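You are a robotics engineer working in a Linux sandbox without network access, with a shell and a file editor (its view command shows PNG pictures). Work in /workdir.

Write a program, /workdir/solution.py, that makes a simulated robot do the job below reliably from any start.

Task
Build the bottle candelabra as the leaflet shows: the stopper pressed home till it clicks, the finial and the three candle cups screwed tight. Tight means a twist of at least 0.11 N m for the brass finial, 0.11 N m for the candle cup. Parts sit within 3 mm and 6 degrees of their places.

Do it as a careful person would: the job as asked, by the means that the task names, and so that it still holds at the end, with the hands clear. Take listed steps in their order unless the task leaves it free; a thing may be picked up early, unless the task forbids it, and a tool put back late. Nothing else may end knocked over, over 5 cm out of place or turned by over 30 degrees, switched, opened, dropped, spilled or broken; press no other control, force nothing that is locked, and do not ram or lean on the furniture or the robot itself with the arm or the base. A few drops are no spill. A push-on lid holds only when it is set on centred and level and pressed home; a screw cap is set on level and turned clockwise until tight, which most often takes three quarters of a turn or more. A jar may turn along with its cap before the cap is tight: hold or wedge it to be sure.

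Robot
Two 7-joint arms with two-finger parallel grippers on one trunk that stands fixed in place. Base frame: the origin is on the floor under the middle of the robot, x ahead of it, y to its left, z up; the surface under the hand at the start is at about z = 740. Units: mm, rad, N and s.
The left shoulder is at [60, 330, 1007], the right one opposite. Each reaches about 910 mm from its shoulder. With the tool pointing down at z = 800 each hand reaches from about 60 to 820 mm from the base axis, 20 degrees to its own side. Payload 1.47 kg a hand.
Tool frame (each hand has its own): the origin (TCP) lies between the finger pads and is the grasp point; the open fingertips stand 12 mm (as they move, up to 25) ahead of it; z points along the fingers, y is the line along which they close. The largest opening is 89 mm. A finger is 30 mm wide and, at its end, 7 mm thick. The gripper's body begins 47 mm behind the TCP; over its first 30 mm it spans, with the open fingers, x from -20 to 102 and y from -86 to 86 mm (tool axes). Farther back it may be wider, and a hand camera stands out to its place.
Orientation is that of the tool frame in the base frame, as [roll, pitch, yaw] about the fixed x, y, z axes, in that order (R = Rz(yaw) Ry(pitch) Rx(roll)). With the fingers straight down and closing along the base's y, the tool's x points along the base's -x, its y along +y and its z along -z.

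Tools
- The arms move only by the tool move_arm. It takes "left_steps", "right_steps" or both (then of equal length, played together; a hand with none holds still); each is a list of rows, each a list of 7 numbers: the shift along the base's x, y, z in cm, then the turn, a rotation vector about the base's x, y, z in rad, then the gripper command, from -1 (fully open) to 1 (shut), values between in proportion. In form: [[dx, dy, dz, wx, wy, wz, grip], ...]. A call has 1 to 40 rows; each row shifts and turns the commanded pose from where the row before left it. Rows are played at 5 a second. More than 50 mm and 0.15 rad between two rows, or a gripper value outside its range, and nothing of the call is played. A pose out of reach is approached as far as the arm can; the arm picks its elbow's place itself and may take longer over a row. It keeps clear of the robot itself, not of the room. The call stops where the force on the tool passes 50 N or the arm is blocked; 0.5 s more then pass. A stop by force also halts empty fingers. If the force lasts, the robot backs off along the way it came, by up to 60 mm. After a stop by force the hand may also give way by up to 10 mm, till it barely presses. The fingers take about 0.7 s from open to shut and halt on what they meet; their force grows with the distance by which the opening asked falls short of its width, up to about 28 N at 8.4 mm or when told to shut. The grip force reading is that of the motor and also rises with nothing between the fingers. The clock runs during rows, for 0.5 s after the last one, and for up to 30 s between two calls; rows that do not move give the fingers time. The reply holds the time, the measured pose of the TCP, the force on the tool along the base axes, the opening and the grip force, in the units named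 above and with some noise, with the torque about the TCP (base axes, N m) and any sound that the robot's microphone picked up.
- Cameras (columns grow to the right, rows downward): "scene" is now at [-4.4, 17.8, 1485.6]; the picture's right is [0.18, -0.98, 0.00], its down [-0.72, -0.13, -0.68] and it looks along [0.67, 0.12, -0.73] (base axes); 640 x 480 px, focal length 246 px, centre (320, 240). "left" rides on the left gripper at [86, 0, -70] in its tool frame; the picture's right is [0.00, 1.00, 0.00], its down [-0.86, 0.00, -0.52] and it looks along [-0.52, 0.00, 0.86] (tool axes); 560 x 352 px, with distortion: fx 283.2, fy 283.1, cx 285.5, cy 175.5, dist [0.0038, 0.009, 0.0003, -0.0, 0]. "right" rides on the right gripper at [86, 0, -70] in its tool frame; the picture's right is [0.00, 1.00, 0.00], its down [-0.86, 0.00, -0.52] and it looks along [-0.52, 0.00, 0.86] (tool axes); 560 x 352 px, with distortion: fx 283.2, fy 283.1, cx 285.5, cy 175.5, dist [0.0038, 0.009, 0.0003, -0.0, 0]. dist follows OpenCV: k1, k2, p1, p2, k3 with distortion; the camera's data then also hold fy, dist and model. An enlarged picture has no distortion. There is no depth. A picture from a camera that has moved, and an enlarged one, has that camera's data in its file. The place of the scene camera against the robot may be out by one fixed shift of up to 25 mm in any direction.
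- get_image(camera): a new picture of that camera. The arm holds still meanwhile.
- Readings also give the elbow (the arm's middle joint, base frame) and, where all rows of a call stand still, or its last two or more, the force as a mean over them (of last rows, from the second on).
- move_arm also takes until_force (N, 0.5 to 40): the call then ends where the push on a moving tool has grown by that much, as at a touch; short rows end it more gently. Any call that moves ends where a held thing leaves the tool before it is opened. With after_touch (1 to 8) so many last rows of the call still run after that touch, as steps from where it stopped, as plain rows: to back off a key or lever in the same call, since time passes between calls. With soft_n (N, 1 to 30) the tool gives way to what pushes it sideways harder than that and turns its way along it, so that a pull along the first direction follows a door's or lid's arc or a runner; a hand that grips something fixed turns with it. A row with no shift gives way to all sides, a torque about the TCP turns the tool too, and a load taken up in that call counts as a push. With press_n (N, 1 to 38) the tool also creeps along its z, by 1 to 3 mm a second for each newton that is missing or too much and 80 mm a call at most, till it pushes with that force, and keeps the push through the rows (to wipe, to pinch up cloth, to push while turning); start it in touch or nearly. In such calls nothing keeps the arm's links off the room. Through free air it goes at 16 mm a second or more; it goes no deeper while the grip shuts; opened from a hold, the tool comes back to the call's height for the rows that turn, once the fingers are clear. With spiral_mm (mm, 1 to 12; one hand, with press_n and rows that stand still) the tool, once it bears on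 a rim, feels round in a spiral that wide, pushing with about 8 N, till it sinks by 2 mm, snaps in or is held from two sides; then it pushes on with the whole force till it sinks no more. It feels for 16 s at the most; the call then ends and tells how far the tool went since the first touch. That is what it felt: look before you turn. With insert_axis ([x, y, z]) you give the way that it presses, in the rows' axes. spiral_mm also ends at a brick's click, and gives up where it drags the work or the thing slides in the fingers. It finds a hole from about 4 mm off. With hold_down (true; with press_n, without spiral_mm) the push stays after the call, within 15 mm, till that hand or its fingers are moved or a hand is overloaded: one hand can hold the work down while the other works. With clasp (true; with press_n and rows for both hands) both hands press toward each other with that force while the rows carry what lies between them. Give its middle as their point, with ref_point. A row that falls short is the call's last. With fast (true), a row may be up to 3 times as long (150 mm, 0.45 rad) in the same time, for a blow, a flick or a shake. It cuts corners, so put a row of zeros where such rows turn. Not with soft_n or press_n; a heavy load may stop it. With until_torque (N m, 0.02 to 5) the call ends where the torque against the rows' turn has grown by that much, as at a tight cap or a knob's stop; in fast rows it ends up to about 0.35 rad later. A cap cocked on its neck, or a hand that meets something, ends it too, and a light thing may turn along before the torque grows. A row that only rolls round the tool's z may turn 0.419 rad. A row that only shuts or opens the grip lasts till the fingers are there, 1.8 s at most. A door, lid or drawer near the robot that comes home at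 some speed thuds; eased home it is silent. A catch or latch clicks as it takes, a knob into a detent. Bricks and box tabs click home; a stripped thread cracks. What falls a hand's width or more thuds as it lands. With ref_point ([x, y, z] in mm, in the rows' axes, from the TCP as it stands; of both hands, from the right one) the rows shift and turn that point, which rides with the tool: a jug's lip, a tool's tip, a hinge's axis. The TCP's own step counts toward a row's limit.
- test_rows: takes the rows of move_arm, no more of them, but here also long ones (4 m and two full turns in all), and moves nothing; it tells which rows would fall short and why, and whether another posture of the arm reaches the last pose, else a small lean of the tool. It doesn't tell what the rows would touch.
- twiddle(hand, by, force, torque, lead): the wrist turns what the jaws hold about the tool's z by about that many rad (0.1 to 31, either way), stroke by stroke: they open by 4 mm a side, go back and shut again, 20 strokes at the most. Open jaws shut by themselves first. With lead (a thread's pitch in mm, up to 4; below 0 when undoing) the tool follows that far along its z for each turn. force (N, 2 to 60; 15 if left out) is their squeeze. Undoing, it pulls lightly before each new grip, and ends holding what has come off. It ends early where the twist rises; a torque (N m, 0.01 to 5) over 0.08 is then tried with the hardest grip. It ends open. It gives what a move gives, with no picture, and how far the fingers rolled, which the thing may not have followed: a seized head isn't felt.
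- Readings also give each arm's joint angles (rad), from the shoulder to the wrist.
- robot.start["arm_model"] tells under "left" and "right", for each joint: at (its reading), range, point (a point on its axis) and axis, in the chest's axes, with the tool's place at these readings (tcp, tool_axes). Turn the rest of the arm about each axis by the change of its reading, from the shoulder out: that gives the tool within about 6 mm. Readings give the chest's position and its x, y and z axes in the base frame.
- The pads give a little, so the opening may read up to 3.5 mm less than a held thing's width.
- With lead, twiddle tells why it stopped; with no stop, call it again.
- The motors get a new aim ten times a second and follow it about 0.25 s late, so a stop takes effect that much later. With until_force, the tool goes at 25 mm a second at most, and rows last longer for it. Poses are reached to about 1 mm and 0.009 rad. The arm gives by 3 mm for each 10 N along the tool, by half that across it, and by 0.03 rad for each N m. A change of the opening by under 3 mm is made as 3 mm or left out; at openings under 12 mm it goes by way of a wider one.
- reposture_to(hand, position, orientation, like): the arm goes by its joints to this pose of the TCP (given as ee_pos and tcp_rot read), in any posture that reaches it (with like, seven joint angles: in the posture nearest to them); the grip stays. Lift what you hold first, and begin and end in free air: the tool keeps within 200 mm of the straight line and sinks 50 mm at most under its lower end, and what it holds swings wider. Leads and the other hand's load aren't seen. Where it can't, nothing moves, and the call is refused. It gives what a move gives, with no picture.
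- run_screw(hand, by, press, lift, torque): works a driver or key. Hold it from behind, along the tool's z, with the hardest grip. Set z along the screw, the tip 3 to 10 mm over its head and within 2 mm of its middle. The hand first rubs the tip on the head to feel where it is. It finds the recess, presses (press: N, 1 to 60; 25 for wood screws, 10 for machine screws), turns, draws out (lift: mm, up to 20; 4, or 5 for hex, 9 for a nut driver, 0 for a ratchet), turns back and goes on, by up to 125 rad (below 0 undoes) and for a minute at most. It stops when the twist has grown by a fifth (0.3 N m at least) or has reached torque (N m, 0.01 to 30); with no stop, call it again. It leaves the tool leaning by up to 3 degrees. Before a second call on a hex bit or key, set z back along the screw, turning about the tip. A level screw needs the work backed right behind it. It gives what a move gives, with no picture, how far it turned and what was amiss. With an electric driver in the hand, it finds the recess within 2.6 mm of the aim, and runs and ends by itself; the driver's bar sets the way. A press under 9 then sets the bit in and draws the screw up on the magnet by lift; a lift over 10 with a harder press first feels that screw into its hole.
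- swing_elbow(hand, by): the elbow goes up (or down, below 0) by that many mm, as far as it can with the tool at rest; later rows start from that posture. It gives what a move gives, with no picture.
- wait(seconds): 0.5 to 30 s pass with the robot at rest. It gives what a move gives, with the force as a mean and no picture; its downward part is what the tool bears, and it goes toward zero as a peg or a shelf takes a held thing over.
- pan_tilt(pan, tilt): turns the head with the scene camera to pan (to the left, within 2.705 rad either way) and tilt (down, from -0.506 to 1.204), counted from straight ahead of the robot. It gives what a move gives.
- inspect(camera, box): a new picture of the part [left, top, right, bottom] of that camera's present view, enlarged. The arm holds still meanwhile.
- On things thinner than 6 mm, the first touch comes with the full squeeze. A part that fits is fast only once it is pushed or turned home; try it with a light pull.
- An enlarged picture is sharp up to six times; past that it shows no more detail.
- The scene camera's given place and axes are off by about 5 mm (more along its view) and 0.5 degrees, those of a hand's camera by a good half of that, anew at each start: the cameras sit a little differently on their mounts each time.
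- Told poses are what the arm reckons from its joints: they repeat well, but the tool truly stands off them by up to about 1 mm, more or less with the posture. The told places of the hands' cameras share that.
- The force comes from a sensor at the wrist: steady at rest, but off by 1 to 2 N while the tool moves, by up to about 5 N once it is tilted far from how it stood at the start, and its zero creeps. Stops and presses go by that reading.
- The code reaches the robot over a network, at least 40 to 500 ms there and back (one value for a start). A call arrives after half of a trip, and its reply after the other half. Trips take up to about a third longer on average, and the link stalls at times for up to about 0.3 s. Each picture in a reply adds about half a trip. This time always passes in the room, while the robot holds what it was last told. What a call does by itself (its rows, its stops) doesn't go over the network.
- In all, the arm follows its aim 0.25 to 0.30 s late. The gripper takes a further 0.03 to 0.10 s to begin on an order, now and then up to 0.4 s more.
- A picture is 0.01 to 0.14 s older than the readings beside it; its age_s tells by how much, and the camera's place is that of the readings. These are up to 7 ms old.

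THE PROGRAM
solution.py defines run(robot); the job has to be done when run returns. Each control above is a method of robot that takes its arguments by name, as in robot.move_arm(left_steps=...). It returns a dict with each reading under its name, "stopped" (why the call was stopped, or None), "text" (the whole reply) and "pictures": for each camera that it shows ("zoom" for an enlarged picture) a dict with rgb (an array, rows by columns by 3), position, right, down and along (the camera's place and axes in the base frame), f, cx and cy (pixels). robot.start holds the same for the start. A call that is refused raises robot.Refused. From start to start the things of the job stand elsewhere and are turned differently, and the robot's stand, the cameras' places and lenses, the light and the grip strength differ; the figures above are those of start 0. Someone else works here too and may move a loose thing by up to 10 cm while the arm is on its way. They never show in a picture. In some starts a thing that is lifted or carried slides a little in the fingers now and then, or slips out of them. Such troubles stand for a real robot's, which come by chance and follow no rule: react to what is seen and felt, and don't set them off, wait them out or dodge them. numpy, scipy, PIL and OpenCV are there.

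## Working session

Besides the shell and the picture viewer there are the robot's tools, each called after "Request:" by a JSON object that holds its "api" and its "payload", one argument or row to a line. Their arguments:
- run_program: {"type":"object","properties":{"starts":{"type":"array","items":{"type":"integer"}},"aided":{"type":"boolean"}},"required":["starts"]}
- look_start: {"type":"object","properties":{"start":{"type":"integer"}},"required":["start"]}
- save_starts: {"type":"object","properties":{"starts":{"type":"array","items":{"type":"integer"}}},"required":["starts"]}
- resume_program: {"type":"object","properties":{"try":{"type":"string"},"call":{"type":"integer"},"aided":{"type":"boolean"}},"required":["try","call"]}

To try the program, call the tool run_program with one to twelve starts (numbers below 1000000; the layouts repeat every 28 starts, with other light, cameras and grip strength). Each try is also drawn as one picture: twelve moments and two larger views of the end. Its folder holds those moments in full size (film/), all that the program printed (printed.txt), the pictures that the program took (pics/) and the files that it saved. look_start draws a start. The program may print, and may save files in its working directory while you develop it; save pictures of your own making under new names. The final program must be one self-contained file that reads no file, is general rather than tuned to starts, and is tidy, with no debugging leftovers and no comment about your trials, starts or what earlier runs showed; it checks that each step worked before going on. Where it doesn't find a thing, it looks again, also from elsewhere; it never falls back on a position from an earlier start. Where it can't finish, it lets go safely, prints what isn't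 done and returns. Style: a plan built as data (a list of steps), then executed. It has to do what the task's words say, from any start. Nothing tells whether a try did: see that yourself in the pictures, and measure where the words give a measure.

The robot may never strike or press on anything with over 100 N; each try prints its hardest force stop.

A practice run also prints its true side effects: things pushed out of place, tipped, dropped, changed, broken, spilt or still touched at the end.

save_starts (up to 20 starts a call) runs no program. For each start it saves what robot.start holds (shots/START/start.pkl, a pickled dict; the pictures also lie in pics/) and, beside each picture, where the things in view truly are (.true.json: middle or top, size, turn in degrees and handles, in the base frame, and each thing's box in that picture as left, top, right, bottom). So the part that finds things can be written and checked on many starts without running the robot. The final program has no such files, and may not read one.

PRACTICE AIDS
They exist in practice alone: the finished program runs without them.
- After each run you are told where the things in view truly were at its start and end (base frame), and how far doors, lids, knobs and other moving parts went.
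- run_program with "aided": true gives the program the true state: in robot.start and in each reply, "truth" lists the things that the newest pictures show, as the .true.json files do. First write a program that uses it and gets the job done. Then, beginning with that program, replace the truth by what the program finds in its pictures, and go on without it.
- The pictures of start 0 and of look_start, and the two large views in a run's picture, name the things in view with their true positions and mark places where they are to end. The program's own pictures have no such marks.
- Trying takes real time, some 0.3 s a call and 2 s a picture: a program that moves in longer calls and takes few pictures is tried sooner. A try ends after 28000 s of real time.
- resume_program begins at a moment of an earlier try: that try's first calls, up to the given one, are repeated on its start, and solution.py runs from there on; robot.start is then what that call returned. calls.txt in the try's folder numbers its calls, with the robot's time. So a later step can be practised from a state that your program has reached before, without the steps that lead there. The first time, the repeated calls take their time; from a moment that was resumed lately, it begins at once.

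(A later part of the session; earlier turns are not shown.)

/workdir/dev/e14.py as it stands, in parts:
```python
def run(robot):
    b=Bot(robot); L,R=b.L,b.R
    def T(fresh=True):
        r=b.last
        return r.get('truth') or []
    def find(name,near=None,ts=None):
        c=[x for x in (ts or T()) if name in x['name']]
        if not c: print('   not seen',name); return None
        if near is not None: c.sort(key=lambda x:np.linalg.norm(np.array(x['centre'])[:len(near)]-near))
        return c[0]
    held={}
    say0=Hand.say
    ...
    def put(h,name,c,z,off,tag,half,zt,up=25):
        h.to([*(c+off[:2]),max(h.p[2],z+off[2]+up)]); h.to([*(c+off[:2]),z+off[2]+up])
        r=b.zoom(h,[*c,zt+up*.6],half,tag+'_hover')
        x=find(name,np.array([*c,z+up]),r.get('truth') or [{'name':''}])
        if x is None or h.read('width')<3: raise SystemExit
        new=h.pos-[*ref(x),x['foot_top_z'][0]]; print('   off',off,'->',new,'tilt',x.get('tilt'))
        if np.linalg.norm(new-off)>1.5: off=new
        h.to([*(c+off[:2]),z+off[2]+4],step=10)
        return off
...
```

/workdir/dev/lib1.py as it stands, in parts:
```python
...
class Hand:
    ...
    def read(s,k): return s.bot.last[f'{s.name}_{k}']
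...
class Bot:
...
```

```bash
cd /workdir; python - <<'EOF'
s=open('dev/e14.py').read()
s=s.replace("        return r.get('truth') or []\n","        return [x for x in r.get('truth') or [] if 'foot' not in x['name']]+foot0\n")
s=s.replace("    b=Bot(robot); L,R=b.L,b.R\n","    b=Bot(robot); L,R=b.L,b.R\n    foot0=[dict(name='iron foot',centre=[685.,70.,766.],foot_top_z=[749.,784.])]\n")
open('dev/e14.py','w').write(s)
EOF
cat dev/lib1.py dev/e14.py > solution.py
cat > dev/mock0.py <<'EOF'
import pickle,json,sys,os,runpy,numpy as np
from scipy.spatial.transform import Rotation as Rot
class M:
    class Refused(Exception): pass
    def __init__(s):
        s.start=pickle.load(open('/workdir/shots/1/start.pkl','rb')); s.start['truth']=json.load(open('/workdir/shots/1/pics/000_scene.true.json'))['things']
        s.st=dict(s.start); s.st['stopped']=None; s.st['text']=''
    def move_arm(s,**k):
        s.st=dict(s.st)
        for h in('left','right'):
            rows=k.get(h+'_steps') or []; assert len(rows)<=40
            for r in rows:
                assert np.linalg.norm(r[:3])<=5.0001 and np.linalg.norm(r[3:6])<=(.15 if np.linalg.norm(r[3:5])>1e-3 else .419),r
                s.st[h+'_ee_pos']=np.array(s.st[h+'_ee_pos'])+10*np.array(r[:3])
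                s.st[h+'_tcp_rot']=(Rot.from_rotvec(r[3:6])*Rot.from_euler('xyz',s.st[h+'_tcp_rot'])).as_euler('xyz')
                s.st[h+'_width']=max(20,(1-r[6])*44.5); s.st['time']+=.1 if len(k)>1 and 'left_steps' in k and 'right_steps' in k else .2
        s.st['time']+=.6
        return s.st
    def pan_tilt(s,**k): return s.st
    def get_image(s,camera): return dict(s.st,pictures=s.start['pictures'])
    def inspect(s,camera,box): return dict(s.st,pictures={'zoom':s.start['pictures'][camera]})
os.makedirs('/tmp/mock',exist_ok=True); os.chdir('/tmp/mock')
runpy.run_path('/workdir/solution.py')['run'](M())
EOF
python dev/mock0.py 2>&1 | tail -22 | cut -c1-200
```

```text
      H candle cup [647.0, -75.0, 765.0] d [ -38.6 -371.9 -245.3] yaw 0.0 tilt 0 [749.0, 782.0]
[376.8] to r p=[ 711.6  311.9 1010.3] e=[0. 0. 0.] az=30.0 t=42.0 F=[0. 0. 0.] T=[0.0, 0.0, 0.0] w=20 gf=0.0  ['']
      H candle cup [647.0, -75.0, 765.0] d [ -64.6 -386.9 -245.3] yaw 0.0 tilt 0 [749.0, 782.0]
[377.6] to r p=[ 711.6  311.9 1008.3] e=[0. 0. 0.] az=30.0 t=42.0 F=[0. 0. 0.] T=[0.0, 0.0, 0.0] w=20 gf=0.0  ['']
      H candle cup [647.0, -75.0, 765.0] d [ -64.6 -386.9 -243.3] yaw 0.0 tilt 0 [749.0, 782.0]
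   off [-5.4 -3.1 42.3] -> [ 64.6 386.9 259.3] tilt 0
[387.8] to r p=[ 781.6  701.9 1221.3] e=[0. 0. 0.] az=30.0 t=42.0 F=[0. 0. 0.] T=[0.0, 0.0, 0.0] w=20 gf=0.0  ['']
      H candle cup [647.0, -75.0, 765.0] d [-134.6 -776.9 -456.3] yaw 0.0 tilt 0 [749.0, 782.0]
Traceback (most recent call last):
  File "/workdir/dev/mock0.py", line 23, in <module>
    runpy.run_path('/workdir/solution.py')['run'](M())
    ~~~~~~~~~~~~~~~~~~~~~~~~~~~~~~~~~~~~~~~~~~~~~^^^^^
  File "/workdir/solution.py", line 217, in run
    R.play(R.arc(s,70)); R.to([*R.p[:2],955+off[2]],step=1.5)
    ~~~~~~^^^^^^^^^^^^^
  File "/workdir/solution.py", line 39, in play
    s.bot.last=s.bot.r.move_arm(**{s.name+'_steps':rows},**kw)
               ~~~~~~~~~~~~~~~~^^^^^^^^^^^^^^^^^^^^^^^^^^^^^^^
  File "/workdir/dev/mock0.py", line 13, in move_arm
    assert np.linalg.norm(r[:3])<=5.0001 and np.linalg.norm(r[3:6])<=(.15 if np.linalg.norm(r[3:5])>1e-3 else .419),r
           ^^^^^^^^^^^^^^^^^^^^^^^^^^^^^^^^^^^^^^^^^^^^^^^^^^^^^^^^^^^^^^^^^^^^^^^^^^^^^^^^^^^^^^^^^^^^^^^^^^^^^^^^
AssertionError: [-5.4470118857080365, 0.5222246477326621, -2.2737367544323207e-14, -6.290534184621335e-17, 5.065619469938468e-17, 0.13962634015954653, 1.0]
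```

```bash
cd /workdir; sed -i 's/        if np.linalg.norm(new-off)>1.5: off=new/        if np.linalg.norm(new-off)>1.5 and np.linalg.norm(new-off)<30: off=new/' dev/e14.py; cat dev/lib1.py dev/e14.py > solution.py; python dev/mock0.py 2>&1 | tail -16 | cut -c1-150 | head -5
```

```text
[1067.2] by r p=[641.5 -78.2 885.4] e=[0. 0. 0.] az=30.0 t=42.0 F=[0. 0. 0.] T=[0.0, 0.0, 0.0] w=40.0 gf=0.0  ['']
[1069.0] to r p=[ 600. -100. 1120.] e=[0. 0. 0.] az=30.0 t=42.0 F=[0. 0. 0.] T=[0.0, 0.0, 0.0] w=40.0 gf=0.0  ['']
  STATE end [('bottle', [710.0, 210.0, 824.0], 0), ('bracket', [663.0, 315.0, 775.0], 0), ('pan', [575.0, -65.0, 754.0], 0), ('candle', [725.0, -80.0,
done
.
```

Request:
{"api": "run_program", "payload": {
  "starts": [2,3,4,5],
  "aided": true
}}

```text
start 2: the program ran to its end; ended at 1071 s after 661 calls; force stops 0; side effects: none; picture: runs/020_start2/film.png
truly, at the start (base frame, mm): small banded bottle middle [710.0, 210.0, 824.0], turned 0.0 degrees; three-armed bracket middle [663.0, 315.0, 775.0], turned -90.0 degrees; drip pan middle [575.0, -65.0, 754.0], turned 0.0 degrees; short red candle middle [725.0, -80.0, 784.0], turned 0.0 degrees; drip pan middle [575.0, -143.0, 754.0], turned 0.0 degrees; short red candle middle [725.0, -145.0, 784.0], turned 0.0 degrees; drip pan middle [575.0, -221.0, 754.0], turned 0.0 degrees; short red candle middle [725.0, -210.0, 784.0], turned 0.0 degrees; brass stopper middle [575.0, 205.0, 779.0], turned 0.0 degrees; brass finial middle [570.0, 135.0, 765.0], turned 0.0 degrees; candle cup middle [647.0, -75.0, 765.0], turned 0.0 degrees; candle cup middle [647.0, -145.0, 765.0], turned 0.0 degrees; candle cup middle [647.0, -215.0, 765.0], turned 0.0 degrees; work board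 middle [650.0, 70.0, 756.0], turned -90.0 degrees; iron foot middle [685.0, 70.0, 766.0], turned -90.0 degrees
truly, at the end (base frame, mm): small banded bottle middle [684.0, 69.0, 834.0], turned -1.0 degrees; three-armed bracket middle [702.0, 62.0, 938.0], turned -112.0 degrees; drip pan middle [752.0, 42.0, 948.0], turned 2.0 degrees; short red candle middle [758.0, 41.0, 993.0], turned 12.0 degrees; drip pan middle [896.0, -98.0, 745.0], turned -159.0 degrees; short red candle middle [685.0, -49.0, 758.0], turned 123.0 degrees; drip pan middle [612.0, 27.0, 764.0], turned -2.0 degrees; short red candle middle [666.0, -34.0, 758.0], turned 127.0 degrees; brass stopper middle [684.0, 69.0, 915.0], turned -1.0 degrees; brass finial middle [684.0, 69.0, 956.0], turned -48.0 degrees; candle cup middle [754.0, 42.0, 962.0], turned 51.0 degrees; candle cup middle [847.0, 75.0, 756.0], turned 144.0 degrees; candle cup middle [574.0, 6.0, 765.0], turned -81.0 degrees; iron foot middle [684.0, 69.0, 766.0], turned -90.0 degrees; work board middle [650.0, 70.0, 756.0], turned -90.0 degrees
 1092.2] e=[-0.4 -0.7 17.2] az=29.7 t=41.9 F=[ 0.1 -0.7 -0.4] T=[0.07, -0.01, 0.06] w=18.9 gf=27.4  
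      H short red candle [725.0, -211.0, 1046.0] d [  5.9   2.9 -46.2] yaw 0.0 tilt 0 [1011.0, 1081.0]
[1056.6] to l p=[ 641.7  232.3 1078.5] e=[-0.8  2.9 -1.3] az=-59.9 t=90.0 F=[-1.2 -0.7  0.3] T=[-0.07, 0.09, 0.16] w=88.8 gf=0.1  
[1059.2] to r p=[ 721.7   17.8 1089.3] e=[ 0.7 -2.  18.1] az=29.7 t=41.9 F=[ 0.5 -0.6 -0.7] T=[0.08, 0.01, 0.07] w=18.9 gf=27.4  
      H short red candle [727.0, 21.0, 1043.0] d [  5.3   3.2 -46.3] yaw 0.0 tilt 0 [1008.0, 1078.0]
[1061.0] to r p=[ 747.9   33.9 1089.9] e=[ 0.9 -0.9 18.7] az=29.8 t=42.0 F=[ 0.  -0.4 -0.2] T=[0.03, 0.0, 0.04] w=18.9 gf=27.9  
      H short red candle [753.0, 37.0, 1044.0] d [  5.1   3.1 -45.9] yaw 0.0 tilt 0 [1008.0, 1079.0]
[1061.9] to r p=[ 747.5   33.7 1086.8] e=[ 0.5 -1.1 17.6] az=29.8 t=41.9 F=[ 0.5 -0.2 -0.2] T=[0.02, 0.06, 0.05] w=18.9 gf=27.8  
      H short red candle [753.0, 37.0, 1041.0] d [  5.5   3.3 -45.8] yaw 0.0 tilt 0 [1006.0, 1076.0]
   off [-6.  -3.2 81.2] -> [-21.5  -5.3 132.8] tilt 11
[1063.7] to r p=[ 747.8   33.4 1082.5] e=[ 0.8 -1.4 17.3] az=29.8 t=41.9 F=[ 0.1 -0.4 -0.3] T=[0.04, 0.02, 0.05] w=18.9 gf=27.9  
      H short red candle [753.0, 37.0, 1036.0] d [  5.2   3.6 -46.5] yaw 0.0 tilt 0 [1001.0, 1071.0]
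[1066.2] to r p=[ 747.5   34.  1058.2] e=[ 0.5 -0.8 17. ] az=29.8 t=41.9 F=[ 0.2 -0.4 -0.3] T=[0.03, 0.04, 0.06] w=18.9 gf=28.2  
      H short red candle [753.0, 37.0, 1012.0] d [  5.5   3.  -46.2] yaw 0.0 tilt 0 [977.0, 1047.0]
[1067.4] grip r p=[ 747.5   34.  1058.3] e=[ 0.5 -0.8 17.1] az=29.8 t=41.9 F=[ 0.4 -0.5 -0.2] T=[0.05, 0.02, 0.06] w=39.7 gf=0.1  ['heard: thud']
[1068.6] by r p=[ 747.4   33.7 1118.6] e=[ 0.4 -1.1 17.4] az=29.8 t=41.8 F=[ 0.2 -0.2 -0.3] T=[0.03, 0.0, 0.04] w=39.7 gf=0.0  
[1070.6] to r p=[ 600.1 -100.7 1137.2] e=[ 0.1 -0.7 17.2] az=29.8 t=42.0 F=[ 0.3 -0.4 -0.2] T=[0.04, 0.02, 0.05] w=39.7 gf=0.0  
  STATE end [('bottle', [684.0, 69.0, 834.0], 0), ('bracket', [702.0, 62.0, 938.0], 6), ('pan', [752.0, 42.0, 948.0], 6), ('candle', [758.0, 41.0, 993.0], 6), ('pan', [896.0, -98.0, 745.0], 0), ('candle', [685.0, -49.0, 758.0], 90), ('pan', [612.0, 27.0, 764.0], 26), ('candle', [666.0, -34.0, 758.0], 90), ('stopper', [684.0, 69.0, 915.0], 0), ('finial', [684.0, 69.0, 956.0], 0), ('cup', [754.0, 42.0, 962.0], 6), ('cup', [847.0, 75.0, 756.0], 180), ('cup', [574.0, 6.0, 765.0], 180), ('foot', [685.0, 70.0, 766.0], None)]
done
.
.
.
.
.
.
.
.
.
.
.
.

start 3: the program ran to its end; ended at 1066 s after 660 calls; force stops 0; side effects: none; picture: runs/020_start3/film.png
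truly, at the start (base frame, mm): small banded bottle middle [710.0, 210.0, 824.0], turned 0.0 degrees; three-armed bracket middle [663.0, 315.0, 775.0], turned -90.0 degrees; drip pan middle [575.0, -65.0, 754.0], turned 0.0 degrees; short red candle middle [725.0, -80.0, 784.0], turned 0.0 degrees; drip pan middle [575.0, -143.0, 754.0], turned 0.0 degrees; short red candle middle [725.0, -145.0, 784.0], turned 0.0 degrees; drip pan middle [575.0, -221.0, 754.0], turned 0.0 degrees; short red candle middle [725.0, -210.0, 784.0], turned 0.0 degrees; brass stopper middle [575.0, 205.0, 779.0], turned 0.0 degrees; brass finial middle [570.0, 135.0, 765.0], turned 0.0 degrees; candle cup middle [647.0, -75.0, 765.0], turned 0.0 degrees; candle cup middle [647.0, -145.0, 765.0], turned 0.0 degrees; candle cup middle [647.0, -215.0, 765.0], turned 0.0 degrees; work board middle [650.0, 70.0, 756.0], turned -90.0 degrees; iron foot middle [685.0, 70.0, 766.0], turned -90.0 degrees
truly, at the end (base frame, mm): small banded bottle middle [685.0, 70.0, 834.0], turned 1.0 degrees; three-armed bracket middle [701.0, 61.0, 939.0], turned -115.0 degrees; drip pan middle [750.0, 36.0, 952.0], turned -11.0 degrees; short red candle middle [751.0, 32.0, 997.0], turned 3.0 degrees; drip pan middle [1010.0, 529.0, 753.0], turned -151.0 degrees; short red candle middle [668.0, -141.0, 758.0], turned -60.0 degrees; drip pan middle [627.0, 26.0, 952.0], turned -16.0 degrees; short red candle middle [627.0, 21.0, 1001.0], turned 15.0 degrees; brass stopper middle [685.0, 70.0, 915.0], turned 1.0 degrees; brass finial middle [685.0, 69.0, 955.0], turned -57.0 degrees; candle cup middle [751.0, 35.0, 965.0], turned 55.0 degrees; candle cup middle [994.0, 81.0, 753.0], turned -179.0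 degrees; candle cup middle [626.0, 24.0, 969.0], turned -44.0 degrees; iron foot middle [685.0, 70.0, 766.0], turned -90.0 degrees; work board middle [650.0, 70.0, 756.0], turned -90.0 degrees
 r p=[ 720.4 -212.8 1092.2] e=[ 0.9  0.4 17.2] az=30.0 t=42.1 F=[-0.6 -0.4 -0.6] T=[0.07, -0.09, 0.03] w=18.6 gf=27.6  
      H short red candle [725.0, -210.0, 1046.0] d [  4.6   2.8 -46.2] yaw 0.0 tilt 0 [1011.0, 1081.0]
[1054.8] to l p=[ 517.2  214.4 1079. ] e=[ 0.7 -1.  -0.8] az=-60.0 t=89.9 F=[0.5 0.8 1.4] T=[0.19, 0.02, -0.1] w=88.5 gf=0.0  
[1056.8] to r p=[ 597.5    6.5 1096.6] e=[ 1.  -0.4 17.5] az=30.0 t=42.2 F=[ 0.3 -0.8 -0.4] T=[0.1, 0.04, 0.11] w=18.6 gf=27.8  
      H short red candle [602.0, 9.0, 1051.0] d [  4.5   2.5 -45.6] yaw 0.0 tilt 0 [1016.0, 1086.0]
[1057.9] to r p=[ 623.7   22.6 1096. ] e=[ 1.2  0.7 16.9] az=30.0 t=42.2 F=[-0.3 -0.3 -0.3] T=[0.05, -0.02, 0.04] w=18.6 gf=27.6  
      H short red candle [628.0, 25.0, 1050.0] d [  4.3   2.4 -46. ] yaw 0.0 tilt 0 [1015.0, 1085.0]
[1058.7] to r p=[ 623.7   22.4 1094.9] e=[ 1.2  0.5 17.8] az=30.0 t=42.3 F=[-0.4 -0.4 -0.1] T=[0.04, -0.02, 0.05] w=18.6 gf=27.8  
      H short red candle [628.0, 25.0, 1049.0] d [  4.3   2.6 -45.9] yaw 0.0 tilt 0 [1014.0, 1084.0]
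   off [-4.5 -2.1 80.1] -> [-4.3 -2.6 80.9] tilt 0
[1059.8] to r p=[ 623.7   22.5 1090.6] e=[ 1.2  0.6 17.5] az=30.0 t=42.2 F=[-0.5 -0.3 -0.5] T=[0.05, -0.06, 0.03] w=18.6 gf=28.1  
      H short red candle [628.0, 25.0, 1045.0] d [  4.3   2.5 -45.6] yaw 0.0 tilt 0 [1010.0, 1080.0]
[1062.2] to r p=[ 623.    22.2 1066.6] e=[ 0.5  0.3 17.5] az=30.0 t=42.2 F=[-0.4 -0.5 -0.1] T=[0.05, -0.02, 0.04] w=18.6 gf=27.6  
      H short red candle [628.0, 25.0, 1021.0] d [  5.    2.8 -45.6] yaw 0.0 tilt 0 [986.0, 1056.0]
[1063.2] grip r p=[ 623.2   22.1 1066.6] e=[ 0.7  0.2 17.5] az=30.0 t=42.2 F=[-0.3 -0.6 -0.2] T=[0.07, -0.03, 0.07] w=39.5 gf=0.0  
[1064.4] by r p=[ 623.8   21.7 1126.2] e=[ 1.3 -0.2 17.1] az=30.0 t=42.2 F=[-0.2 -0.3 -0.3] T=[0.05, -0.02, 0.05] w=39.5 gf=0.0  
[1065.8] to r p=[ 600.1  -99.3 1136.7] e=[ 0.1  0.7 16.7] az=30.1 t=42.3 F=[ 0.1 -0.1 -0.1] T=[0.02, 0.04, 0.05] w=39.5 gf=0.1  
  STATE end [('bottle', [685.0, 70.0, 834.0], 0), ('bracket', [701.0, 61.0, 939.0], 6), ('pan', [750.0, 36.0, 952.0], 6), ('candle', [751.0, 32.0, 997.0], 6), ('pan', [1010.0, 529.0, 753.0], 0), ('candle', [668.0, -141.0, 758.0], 90), ('pan', [627.0, 26.0, 952.0], 6), ('candle', [627.0, 21.0, 1001.0], 6), ('stopper', [685.0, 70.0, 915.0], 0), ('finial', [685.0, 69.0, 955.0], 0), ('cup', [751.0, 35.0, 965.0], 6), ('cup', [994.0, 81.0, 753.0], 90), ('cup', [626.0, 24.0, 969.0], 6), ('foot', [685.0, 70.0, 766.0], None)]
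done
.
.
.
.
.
.
.
.
.
.
.
.

start 4: the program ran to its end; ended at 1084 s after 675 calls; force stops 0; side effects: candle cup2 on the floor; candle cup2 was dropped, not set down; candle cup0 was dropped, not set down; candle cup1 was dropped, not set down; picture: runs/020_start4/film.png
truly, at the start (base frame, mm): small banded bottle middle [710.0, 210.0, 824.0], turned 0.0 degrees; three-armed bracket middle [663.0, 315.0, 775.0], turned -90.0 degrees; drip pan middle [575.0, -65.0, 754.0], turned 0.0 degrees; short red candle middle [725.0, -80.0, 784.0], turned 0.0 degrees; drip pan middle [575.0, -143.0, 754.0], turned 0.0 degrees; short red candle middle [725.0, -145.0, 784.0], turned 0.0 degrees; drip pan middle [575.0, -221.0, 754.0], turned 0.0 degrees; short red candle middle [725.0, -210.0, 784.0], turned 0.0 degrees; brass stopper middle [575.0, 205.0, 779.0], turned 0.0 degrees; brass finial middle [570.0, 135.0, 765.0], turned 0.0 degrees; candle cup middle [647.0, -75.0, 765.0], turned 0.0 degrees; candle cup middle [647.0, -145.0, 765.0], turned 0.0 degrees; candle cup middle [647.0, -215.0, 765.0], turned 0.0 degrees; work board middle [650.0, 70.0, 756.0], turned -90.0 degrees; iron foot middle [685.0, 70.0, 766.0], turned -90.0 degrees
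truly, at the end (base frame, mm): small banded bottle middle [686.0, 69.0, 834.0], turned -2.0 degrees; three-armed bracket middle [701.0, 59.0, 939.0], turned -124.0 degrees; drip pan middle [1058.0, 373.0, 749.0], turned -136.0 degrees; short red candle middle [842.0, 19.0, 749.0], turned 42.0 degrees; drip pan middle [691.0, 140.0, 955.0], turned -23.0 degrees; short red candle middle [725.0, -145.0, 784.0], turned 0.0 degrees; drip pan middle [587.0, 43.0, 754.0], turned 56.0 degrees; short red candle middle [726.0, -210.0, 784.0], turned 0.0 degrees; brass stopper middle [686.0, 69.0, 915.0], turned -2.0 degrees; brass finial middle [686.0, 69.0, 957.0], turned 93.0 degrees; candle cup middle [962.0, 24.0, 753.0], turned 6.0 degrees; candle cup middle [827.0, 254.0, 753.0], turned 78.0 degrees; candle cup middle [-148.0, -469.0, 14.0], turned -179.0 degrees; iron foot middle [686.0, 69.0, 766.0], turned -89.0 degrees; work board middle [650.0, 70.0, 756.0], turned -90.0 degrees; folded yellow t-shirt middle [668.0, 608.0, 771.0], turned -89.0 degrees
     H short red candle [726.0, -210.0, 784.0] d [ 96.7 -20.8 -99. ] yaw 0.0 tilt 0 [749.0, 819.0]
[1074.1] by r p=[ 628.4 -189.2  907.7] e=[-91.1 -41.   70.3] az=30.1 t=42.5 F=[-0.3  0.3 -0.2] T=[-0.04, -0.04, 0.02] w=0.0 gf=20.5  
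      H short red candle [726.0, -210.0, 784.0] d [  97.6  -20.8 -123.7] yaw 0.0 tilt 0 [749.0, 819.0]
[1075.9] to r p=[ 629.  -189.2 1145. ] e=[-90.5 -41.   70. ] az=30.0 t=42.5 F=[-0.5  0.2 -0.2] T=[-0.04, -0.07, 0.02] w=0.0 gf=20.7  
      H short red candle [726.0, -210.0, 784.0] d [  97.   -20.8 -361. ] yaw 0.0 tilt 0 [749.0, 819.0]
[1078.0] to l p=[ 716.6  446.8 1081.3] e=[0.1 1.4 1.5] az=-59.8 t=90.1 F=[-2.2 -2.6  3.2] T=[0.43, 0.24, 0.51] w=88.8 gf=0.0  
[1081.4] to r p=[616.1 153.  985.9] e=[-89.2 -41.9  71. ] az=30.1 t=42.5 F=[-0.3  0.3 -0.2] T=[-0.05, -0.04, 0.03] w=0.0 gf=20.7  
      H short red candle [842.0, 19.0, 749.0] d [ 225.9 -134.  -236.9] yaw 42.0 tilt 90 [736.0, 763.0]
[1082.3] to r p=[641.4 168.5 987.2] e=[-89.9 -41.4  72.3] az=30.2 t=42.5 F=[-0.3  0.3  0.8] T=[-0.07, 0.03, 0.05] w=0.0 gf=20.9  
      H short red candle [842.0, 19.0, 749.0] d [ 200.6 -149.5 -238.2] yaw 42.0 tilt 90 [736.0, 763.0]
[1083.9] to r p=[640.9 169.  982.9] e=[-90.4 -40.9  70. ] az=30.2 t=42.5 F=[-0.2  0.2 -0.1] T=[-0.04, -0.03, 0.04] w=0.0 gf=20.9  
      H short red candle [842.0, 19.0, 749.0] d [ 201.1 -150.  -233.9] yaw 42.0 tilt 90 [736.0, 763.0]
LOST
  STATE lost [('bottle', [686.0, 69.0, 834.0], 0), ('bracket', [701.0, 59.0, 939.0], 0), ('pan', [1058.0, 373.0, 749.0], 0), ('candle', [842.0, 19.0, 749.0], 90), ('pan', [691.0, 140.0, 955.0], 0), ('candle', [725.0, -145.0, 784.0], 0), ('pan', [587.0, 43.0, 754.0], 180), ('candle', [726.0, -210.0, 784.0], 0), ('stopper', [686.0, 69.0, 915.0], 0), ('finial', [686.0, 69.0, 957.0], 0), ('cup', [962.0, 24.0, 753.0], 80), ('cup', [827.0, 254.0, 753.0], 90), ('cup', [-148.0, -469.0, 14.0], 71), ('foot', [685.0, 70.0, 766.0], None)]
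  STATE end [('bottle', [686.0, 69.0, 834.0], 0), ('bracket', [701.0, 59.0, 939.0], 0), ('pan', [1058.0, 373.0, 749.0], 0), ('candle', [842.0, 19.0, 749.0], 90), ('pan', [691.0, 140.0, 955.0], 0), ('candle', [725.0, -145.0, 784.0], 0), ('pan', [587.0, 43.0, 754.0], 180), ('candle', [726.0, -210.0, 784.0], 0), ('stopper', [686.0, 69.0, 915.0], 0), ('finial', [686.0, 69.0, 957.0], 0), ('cup', [962.0, 24.0, 753.0], 80), ('cup', [827.0, 254.0, 753.0], 90), ('cup', [-148.0, -469.0, 14.0], 71), ('foot', [685.0, 70.0, 766.0], None)]
done
.
.
.
.
.
.
.
.
.
.
.
.

start 5: the program ran to its end; ended at 70 s after 41 calls; force stops 0; side effects: none; picture: runs/020_start5/film.png
truly, at the start (base frame, mm): small banded bottle middle [710.0, 210.0, 824.0], turned 0.0 degrees; three-armed bracket middle [663.0, 315.0, 775.0], turned -90.0 degrees; drip pan middle [575.0, -65.0, 754.0], turned 0.0 degrees; short red candle middle [725.0, -80.0, 784.0], turned 0.0 degrees; drip pan middle [575.0, -143.0, 754.0], turned 0.0 degrees; short red candle middle [725.0, -145.0, 784.0], turned 0.0 degrees; drip pan middle [575.0, -221.0, 754.0], turned 0.0 degrees; short red candle middle [725.0, -210.0, 784.0], turned 0.0 degrees; brass stopper middle [575.0, 205.0, 779.0], turned 0.0 degrees; brass finial middle [570.0, 135.0, 765.0], turned 0.0 degrees; candle cup middle [647.0, -75.0, 765.0], turned 0.0 degrees; candle cup middle [647.0, -145.0, 765.0], turned 0.0 degrees; candle cup middle [647.0, -215.0, 765.0], turned 0.0 degrees; work board middle [650.0, 70.0, 756.0], turned -90.0 degrees; iron foot middle [685.0, 70.0, 766.0], turned -90.0 degrees
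truly, at the end (base frame, mm): small banded bottle middle [712.0, 210.0, 824.0], turned 0.0 degrees; three-armed bracket middle [663.0, 315.0, 775.0], turned -90.0 degrees; drip pan middle [575.0, -65.0, 754.0], turned 0.0 degrees; short red candle middle [725.0, -80.0, 784.0], turned 0.0 degrees; drip pan middle [575.0, -143.0, 754.0], turned 0.0 degrees; short red candle middle [725.0, -145.0, 784.0], turned 0.0 degrees; drip pan middle [575.0, -221.0, 754.0], turned 0.0 degrees; short red candle middle [725.0, -210.0, 784.0], turned 0.0 degrees; brass stopper middle [575.0, 205.0, 779.0], turned 0.0 degrees; brass finial middle [570.0, 135.0, 765.0], turned 0.0 degrees; candle cup middle [647.0, -75.0, 765.0], turned 0.0 degrees; candle cup middle [647.0, -145.0, 765.0], turned 0.0 degrees; candle cup middle [647.0, -215.0, 765.0], turned 0.0 degrees; iron foot middle [685.0, 70.0, 766.0], turned -90.0 degrees; work board middle [650.0, 70.0, 756.0], turned -90.0 degrees; tea towel middle [677.0, -489.0, 761.0], its own corners [[565.0, -495.0, 741.0], [656.0, -537.0, 741.0], [805.0, -512.0, 741.0], [662.0, -516.0, 799.0]], 20% lying open
9 t=0.0 F=[0.2 0.  0. ] T=[0.01, 0.02, 0.01] w=60.0 gf=0.0  
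[63.4] to l p=[709.5 209.9 906.3] e=[-0.5 -0.1  1.3] az=-59.9 t=0.0 F=[0.  0.1 0.1] T=[0.0, 0.0, 0.0] w=60.0 gf=0.0  
[64.6] grip l p=[709.5 210.1 906.4] e=[-0.5  0.1  1.4] az=-59.9 t=-0.0 F=[0.2 0.  0.1] T=[0.0, 0.04, 0.01] w=26.8 gf=27.5  
      H small banded bottle [710.0, 210.0, 824.0] d [  0.5  -0.1 -82.4] yaw 0.0 tilt 0 [749.0, 899.0]
[66.2] by l p=[709.4 210.4 931.7] e=[0. 0. 0.] az=-59.9 t=0.0 F=[ 0.3 -0.3  0. ] T=[0.06, 0.05, 0.01] w=0.0 gf=22.7 stopped in row 3 (left hand): the held thing left the tool; the commanded pose i 
      H small banded bottle [712.0, 210.0, 824.0] d [   2.6   -0.4 -107.7] yaw 0.0 tilt 0 [749.0, 899.0]
[67.0] by l p=[709.3 210.7 956.6] e=[-0.1  0.3 -0.1] az=-59.8 t=0.0 F=[-0.1  0.  -0.1] T=[0.01, -0.01, 0.01] w=0.0 gf=23.1  
      H small banded bottle [712.0, 210.0, 824.0] d [   2.7   -0.7 -132.6] yaw 0.0 tilt 0 [749.0, 899.0]
[68.5] to l p=[684.8  70.8 955.8] e=[ 0.3  0.9 -0.9] az=-59.8 t=-0.2 F=[0.4 0.4 0. ] T=[-0.03, 0.04, 0.01] w=0.0 gf=22.3  
      H small banded bottle [712.0, 210.0, 824.0] d [  27.2  139.2 -131.8] yaw 0.0 tilt 0 [749.0, 899.0]
[69.3] to l p=[684.6  70.2 950.6] e=[ 0.1  0.3 -0.7] az=-59.9 t=-0.0 F=[ 0.  -0.1  0.2] T=[0.01, 0.01, 0.0] w=0.0 gf=22.5  
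      H small banded bottle [712.0, 210.0, 824.0] d [  27.4  139.8 -126.6] yaw 0.0 tilt 0 [749.0, 899.0]
LOST
  STATE lost [('bottle', [712.0, 210.0, 824.0], 0), ('bracket', [663.0, 315.0, 775.0], 0), ('pan', [575.0, -65.0, 754.0], 0), ('candle', [725.0, -80.0, 784.0], 0), ('pan', [575.0, -143.0, 754.0], 0), ('candle', [725.0, -145.0, 784.0], 0), ('pan', [575.0, -221.0, 754.0], 0), ('candle', [725.0, -210.0, 784.0], 0), ('stopper', [575.0, 205.0, 779.0], 0), ('finial', [570.0, 135.0, 765.0], 0), ('cup', [647.0, -75.0, 765.0], 0), ('cup', [647.0, -145.0, 765.0], 0), ('cup', [647.0, -215.0, 765.0], 0), ('foot', [685.0, 70.0, 766.0], None)]
  STATE end [('bottle', [712.0, 210.0, 824.0], 0), ('bracket', [663.0, 315.0, 775.0], 0), ('pan', [575.0, -65.0, 754.0], 0), ('candle', [725.0, -80.0, 784.0], 0), ('pan', [575.0, -143.0, 754.0], 0), ('candle', [725.0, -145.0, 784.0], 0), ('pan', [575.0, -221.0, 754.0], 0), ('candle', [725.0, -210.0, 784.0], 0), ('stopper', [575.0, 205.0, 779.0], 0), ('finial', [570.0, 135.0, 765.0], 0), ('cup', [647.0, -75.0, 765.0], 0), ('cup', [647.0, -145.0, 765.0], 0), ('cup', [647.0, -215.0, 765.0], 0), ('foot', [685.0, 70.0, 766.0], None)]
done
.
.
.
.
.
.
.
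.
.
.
.
.
```

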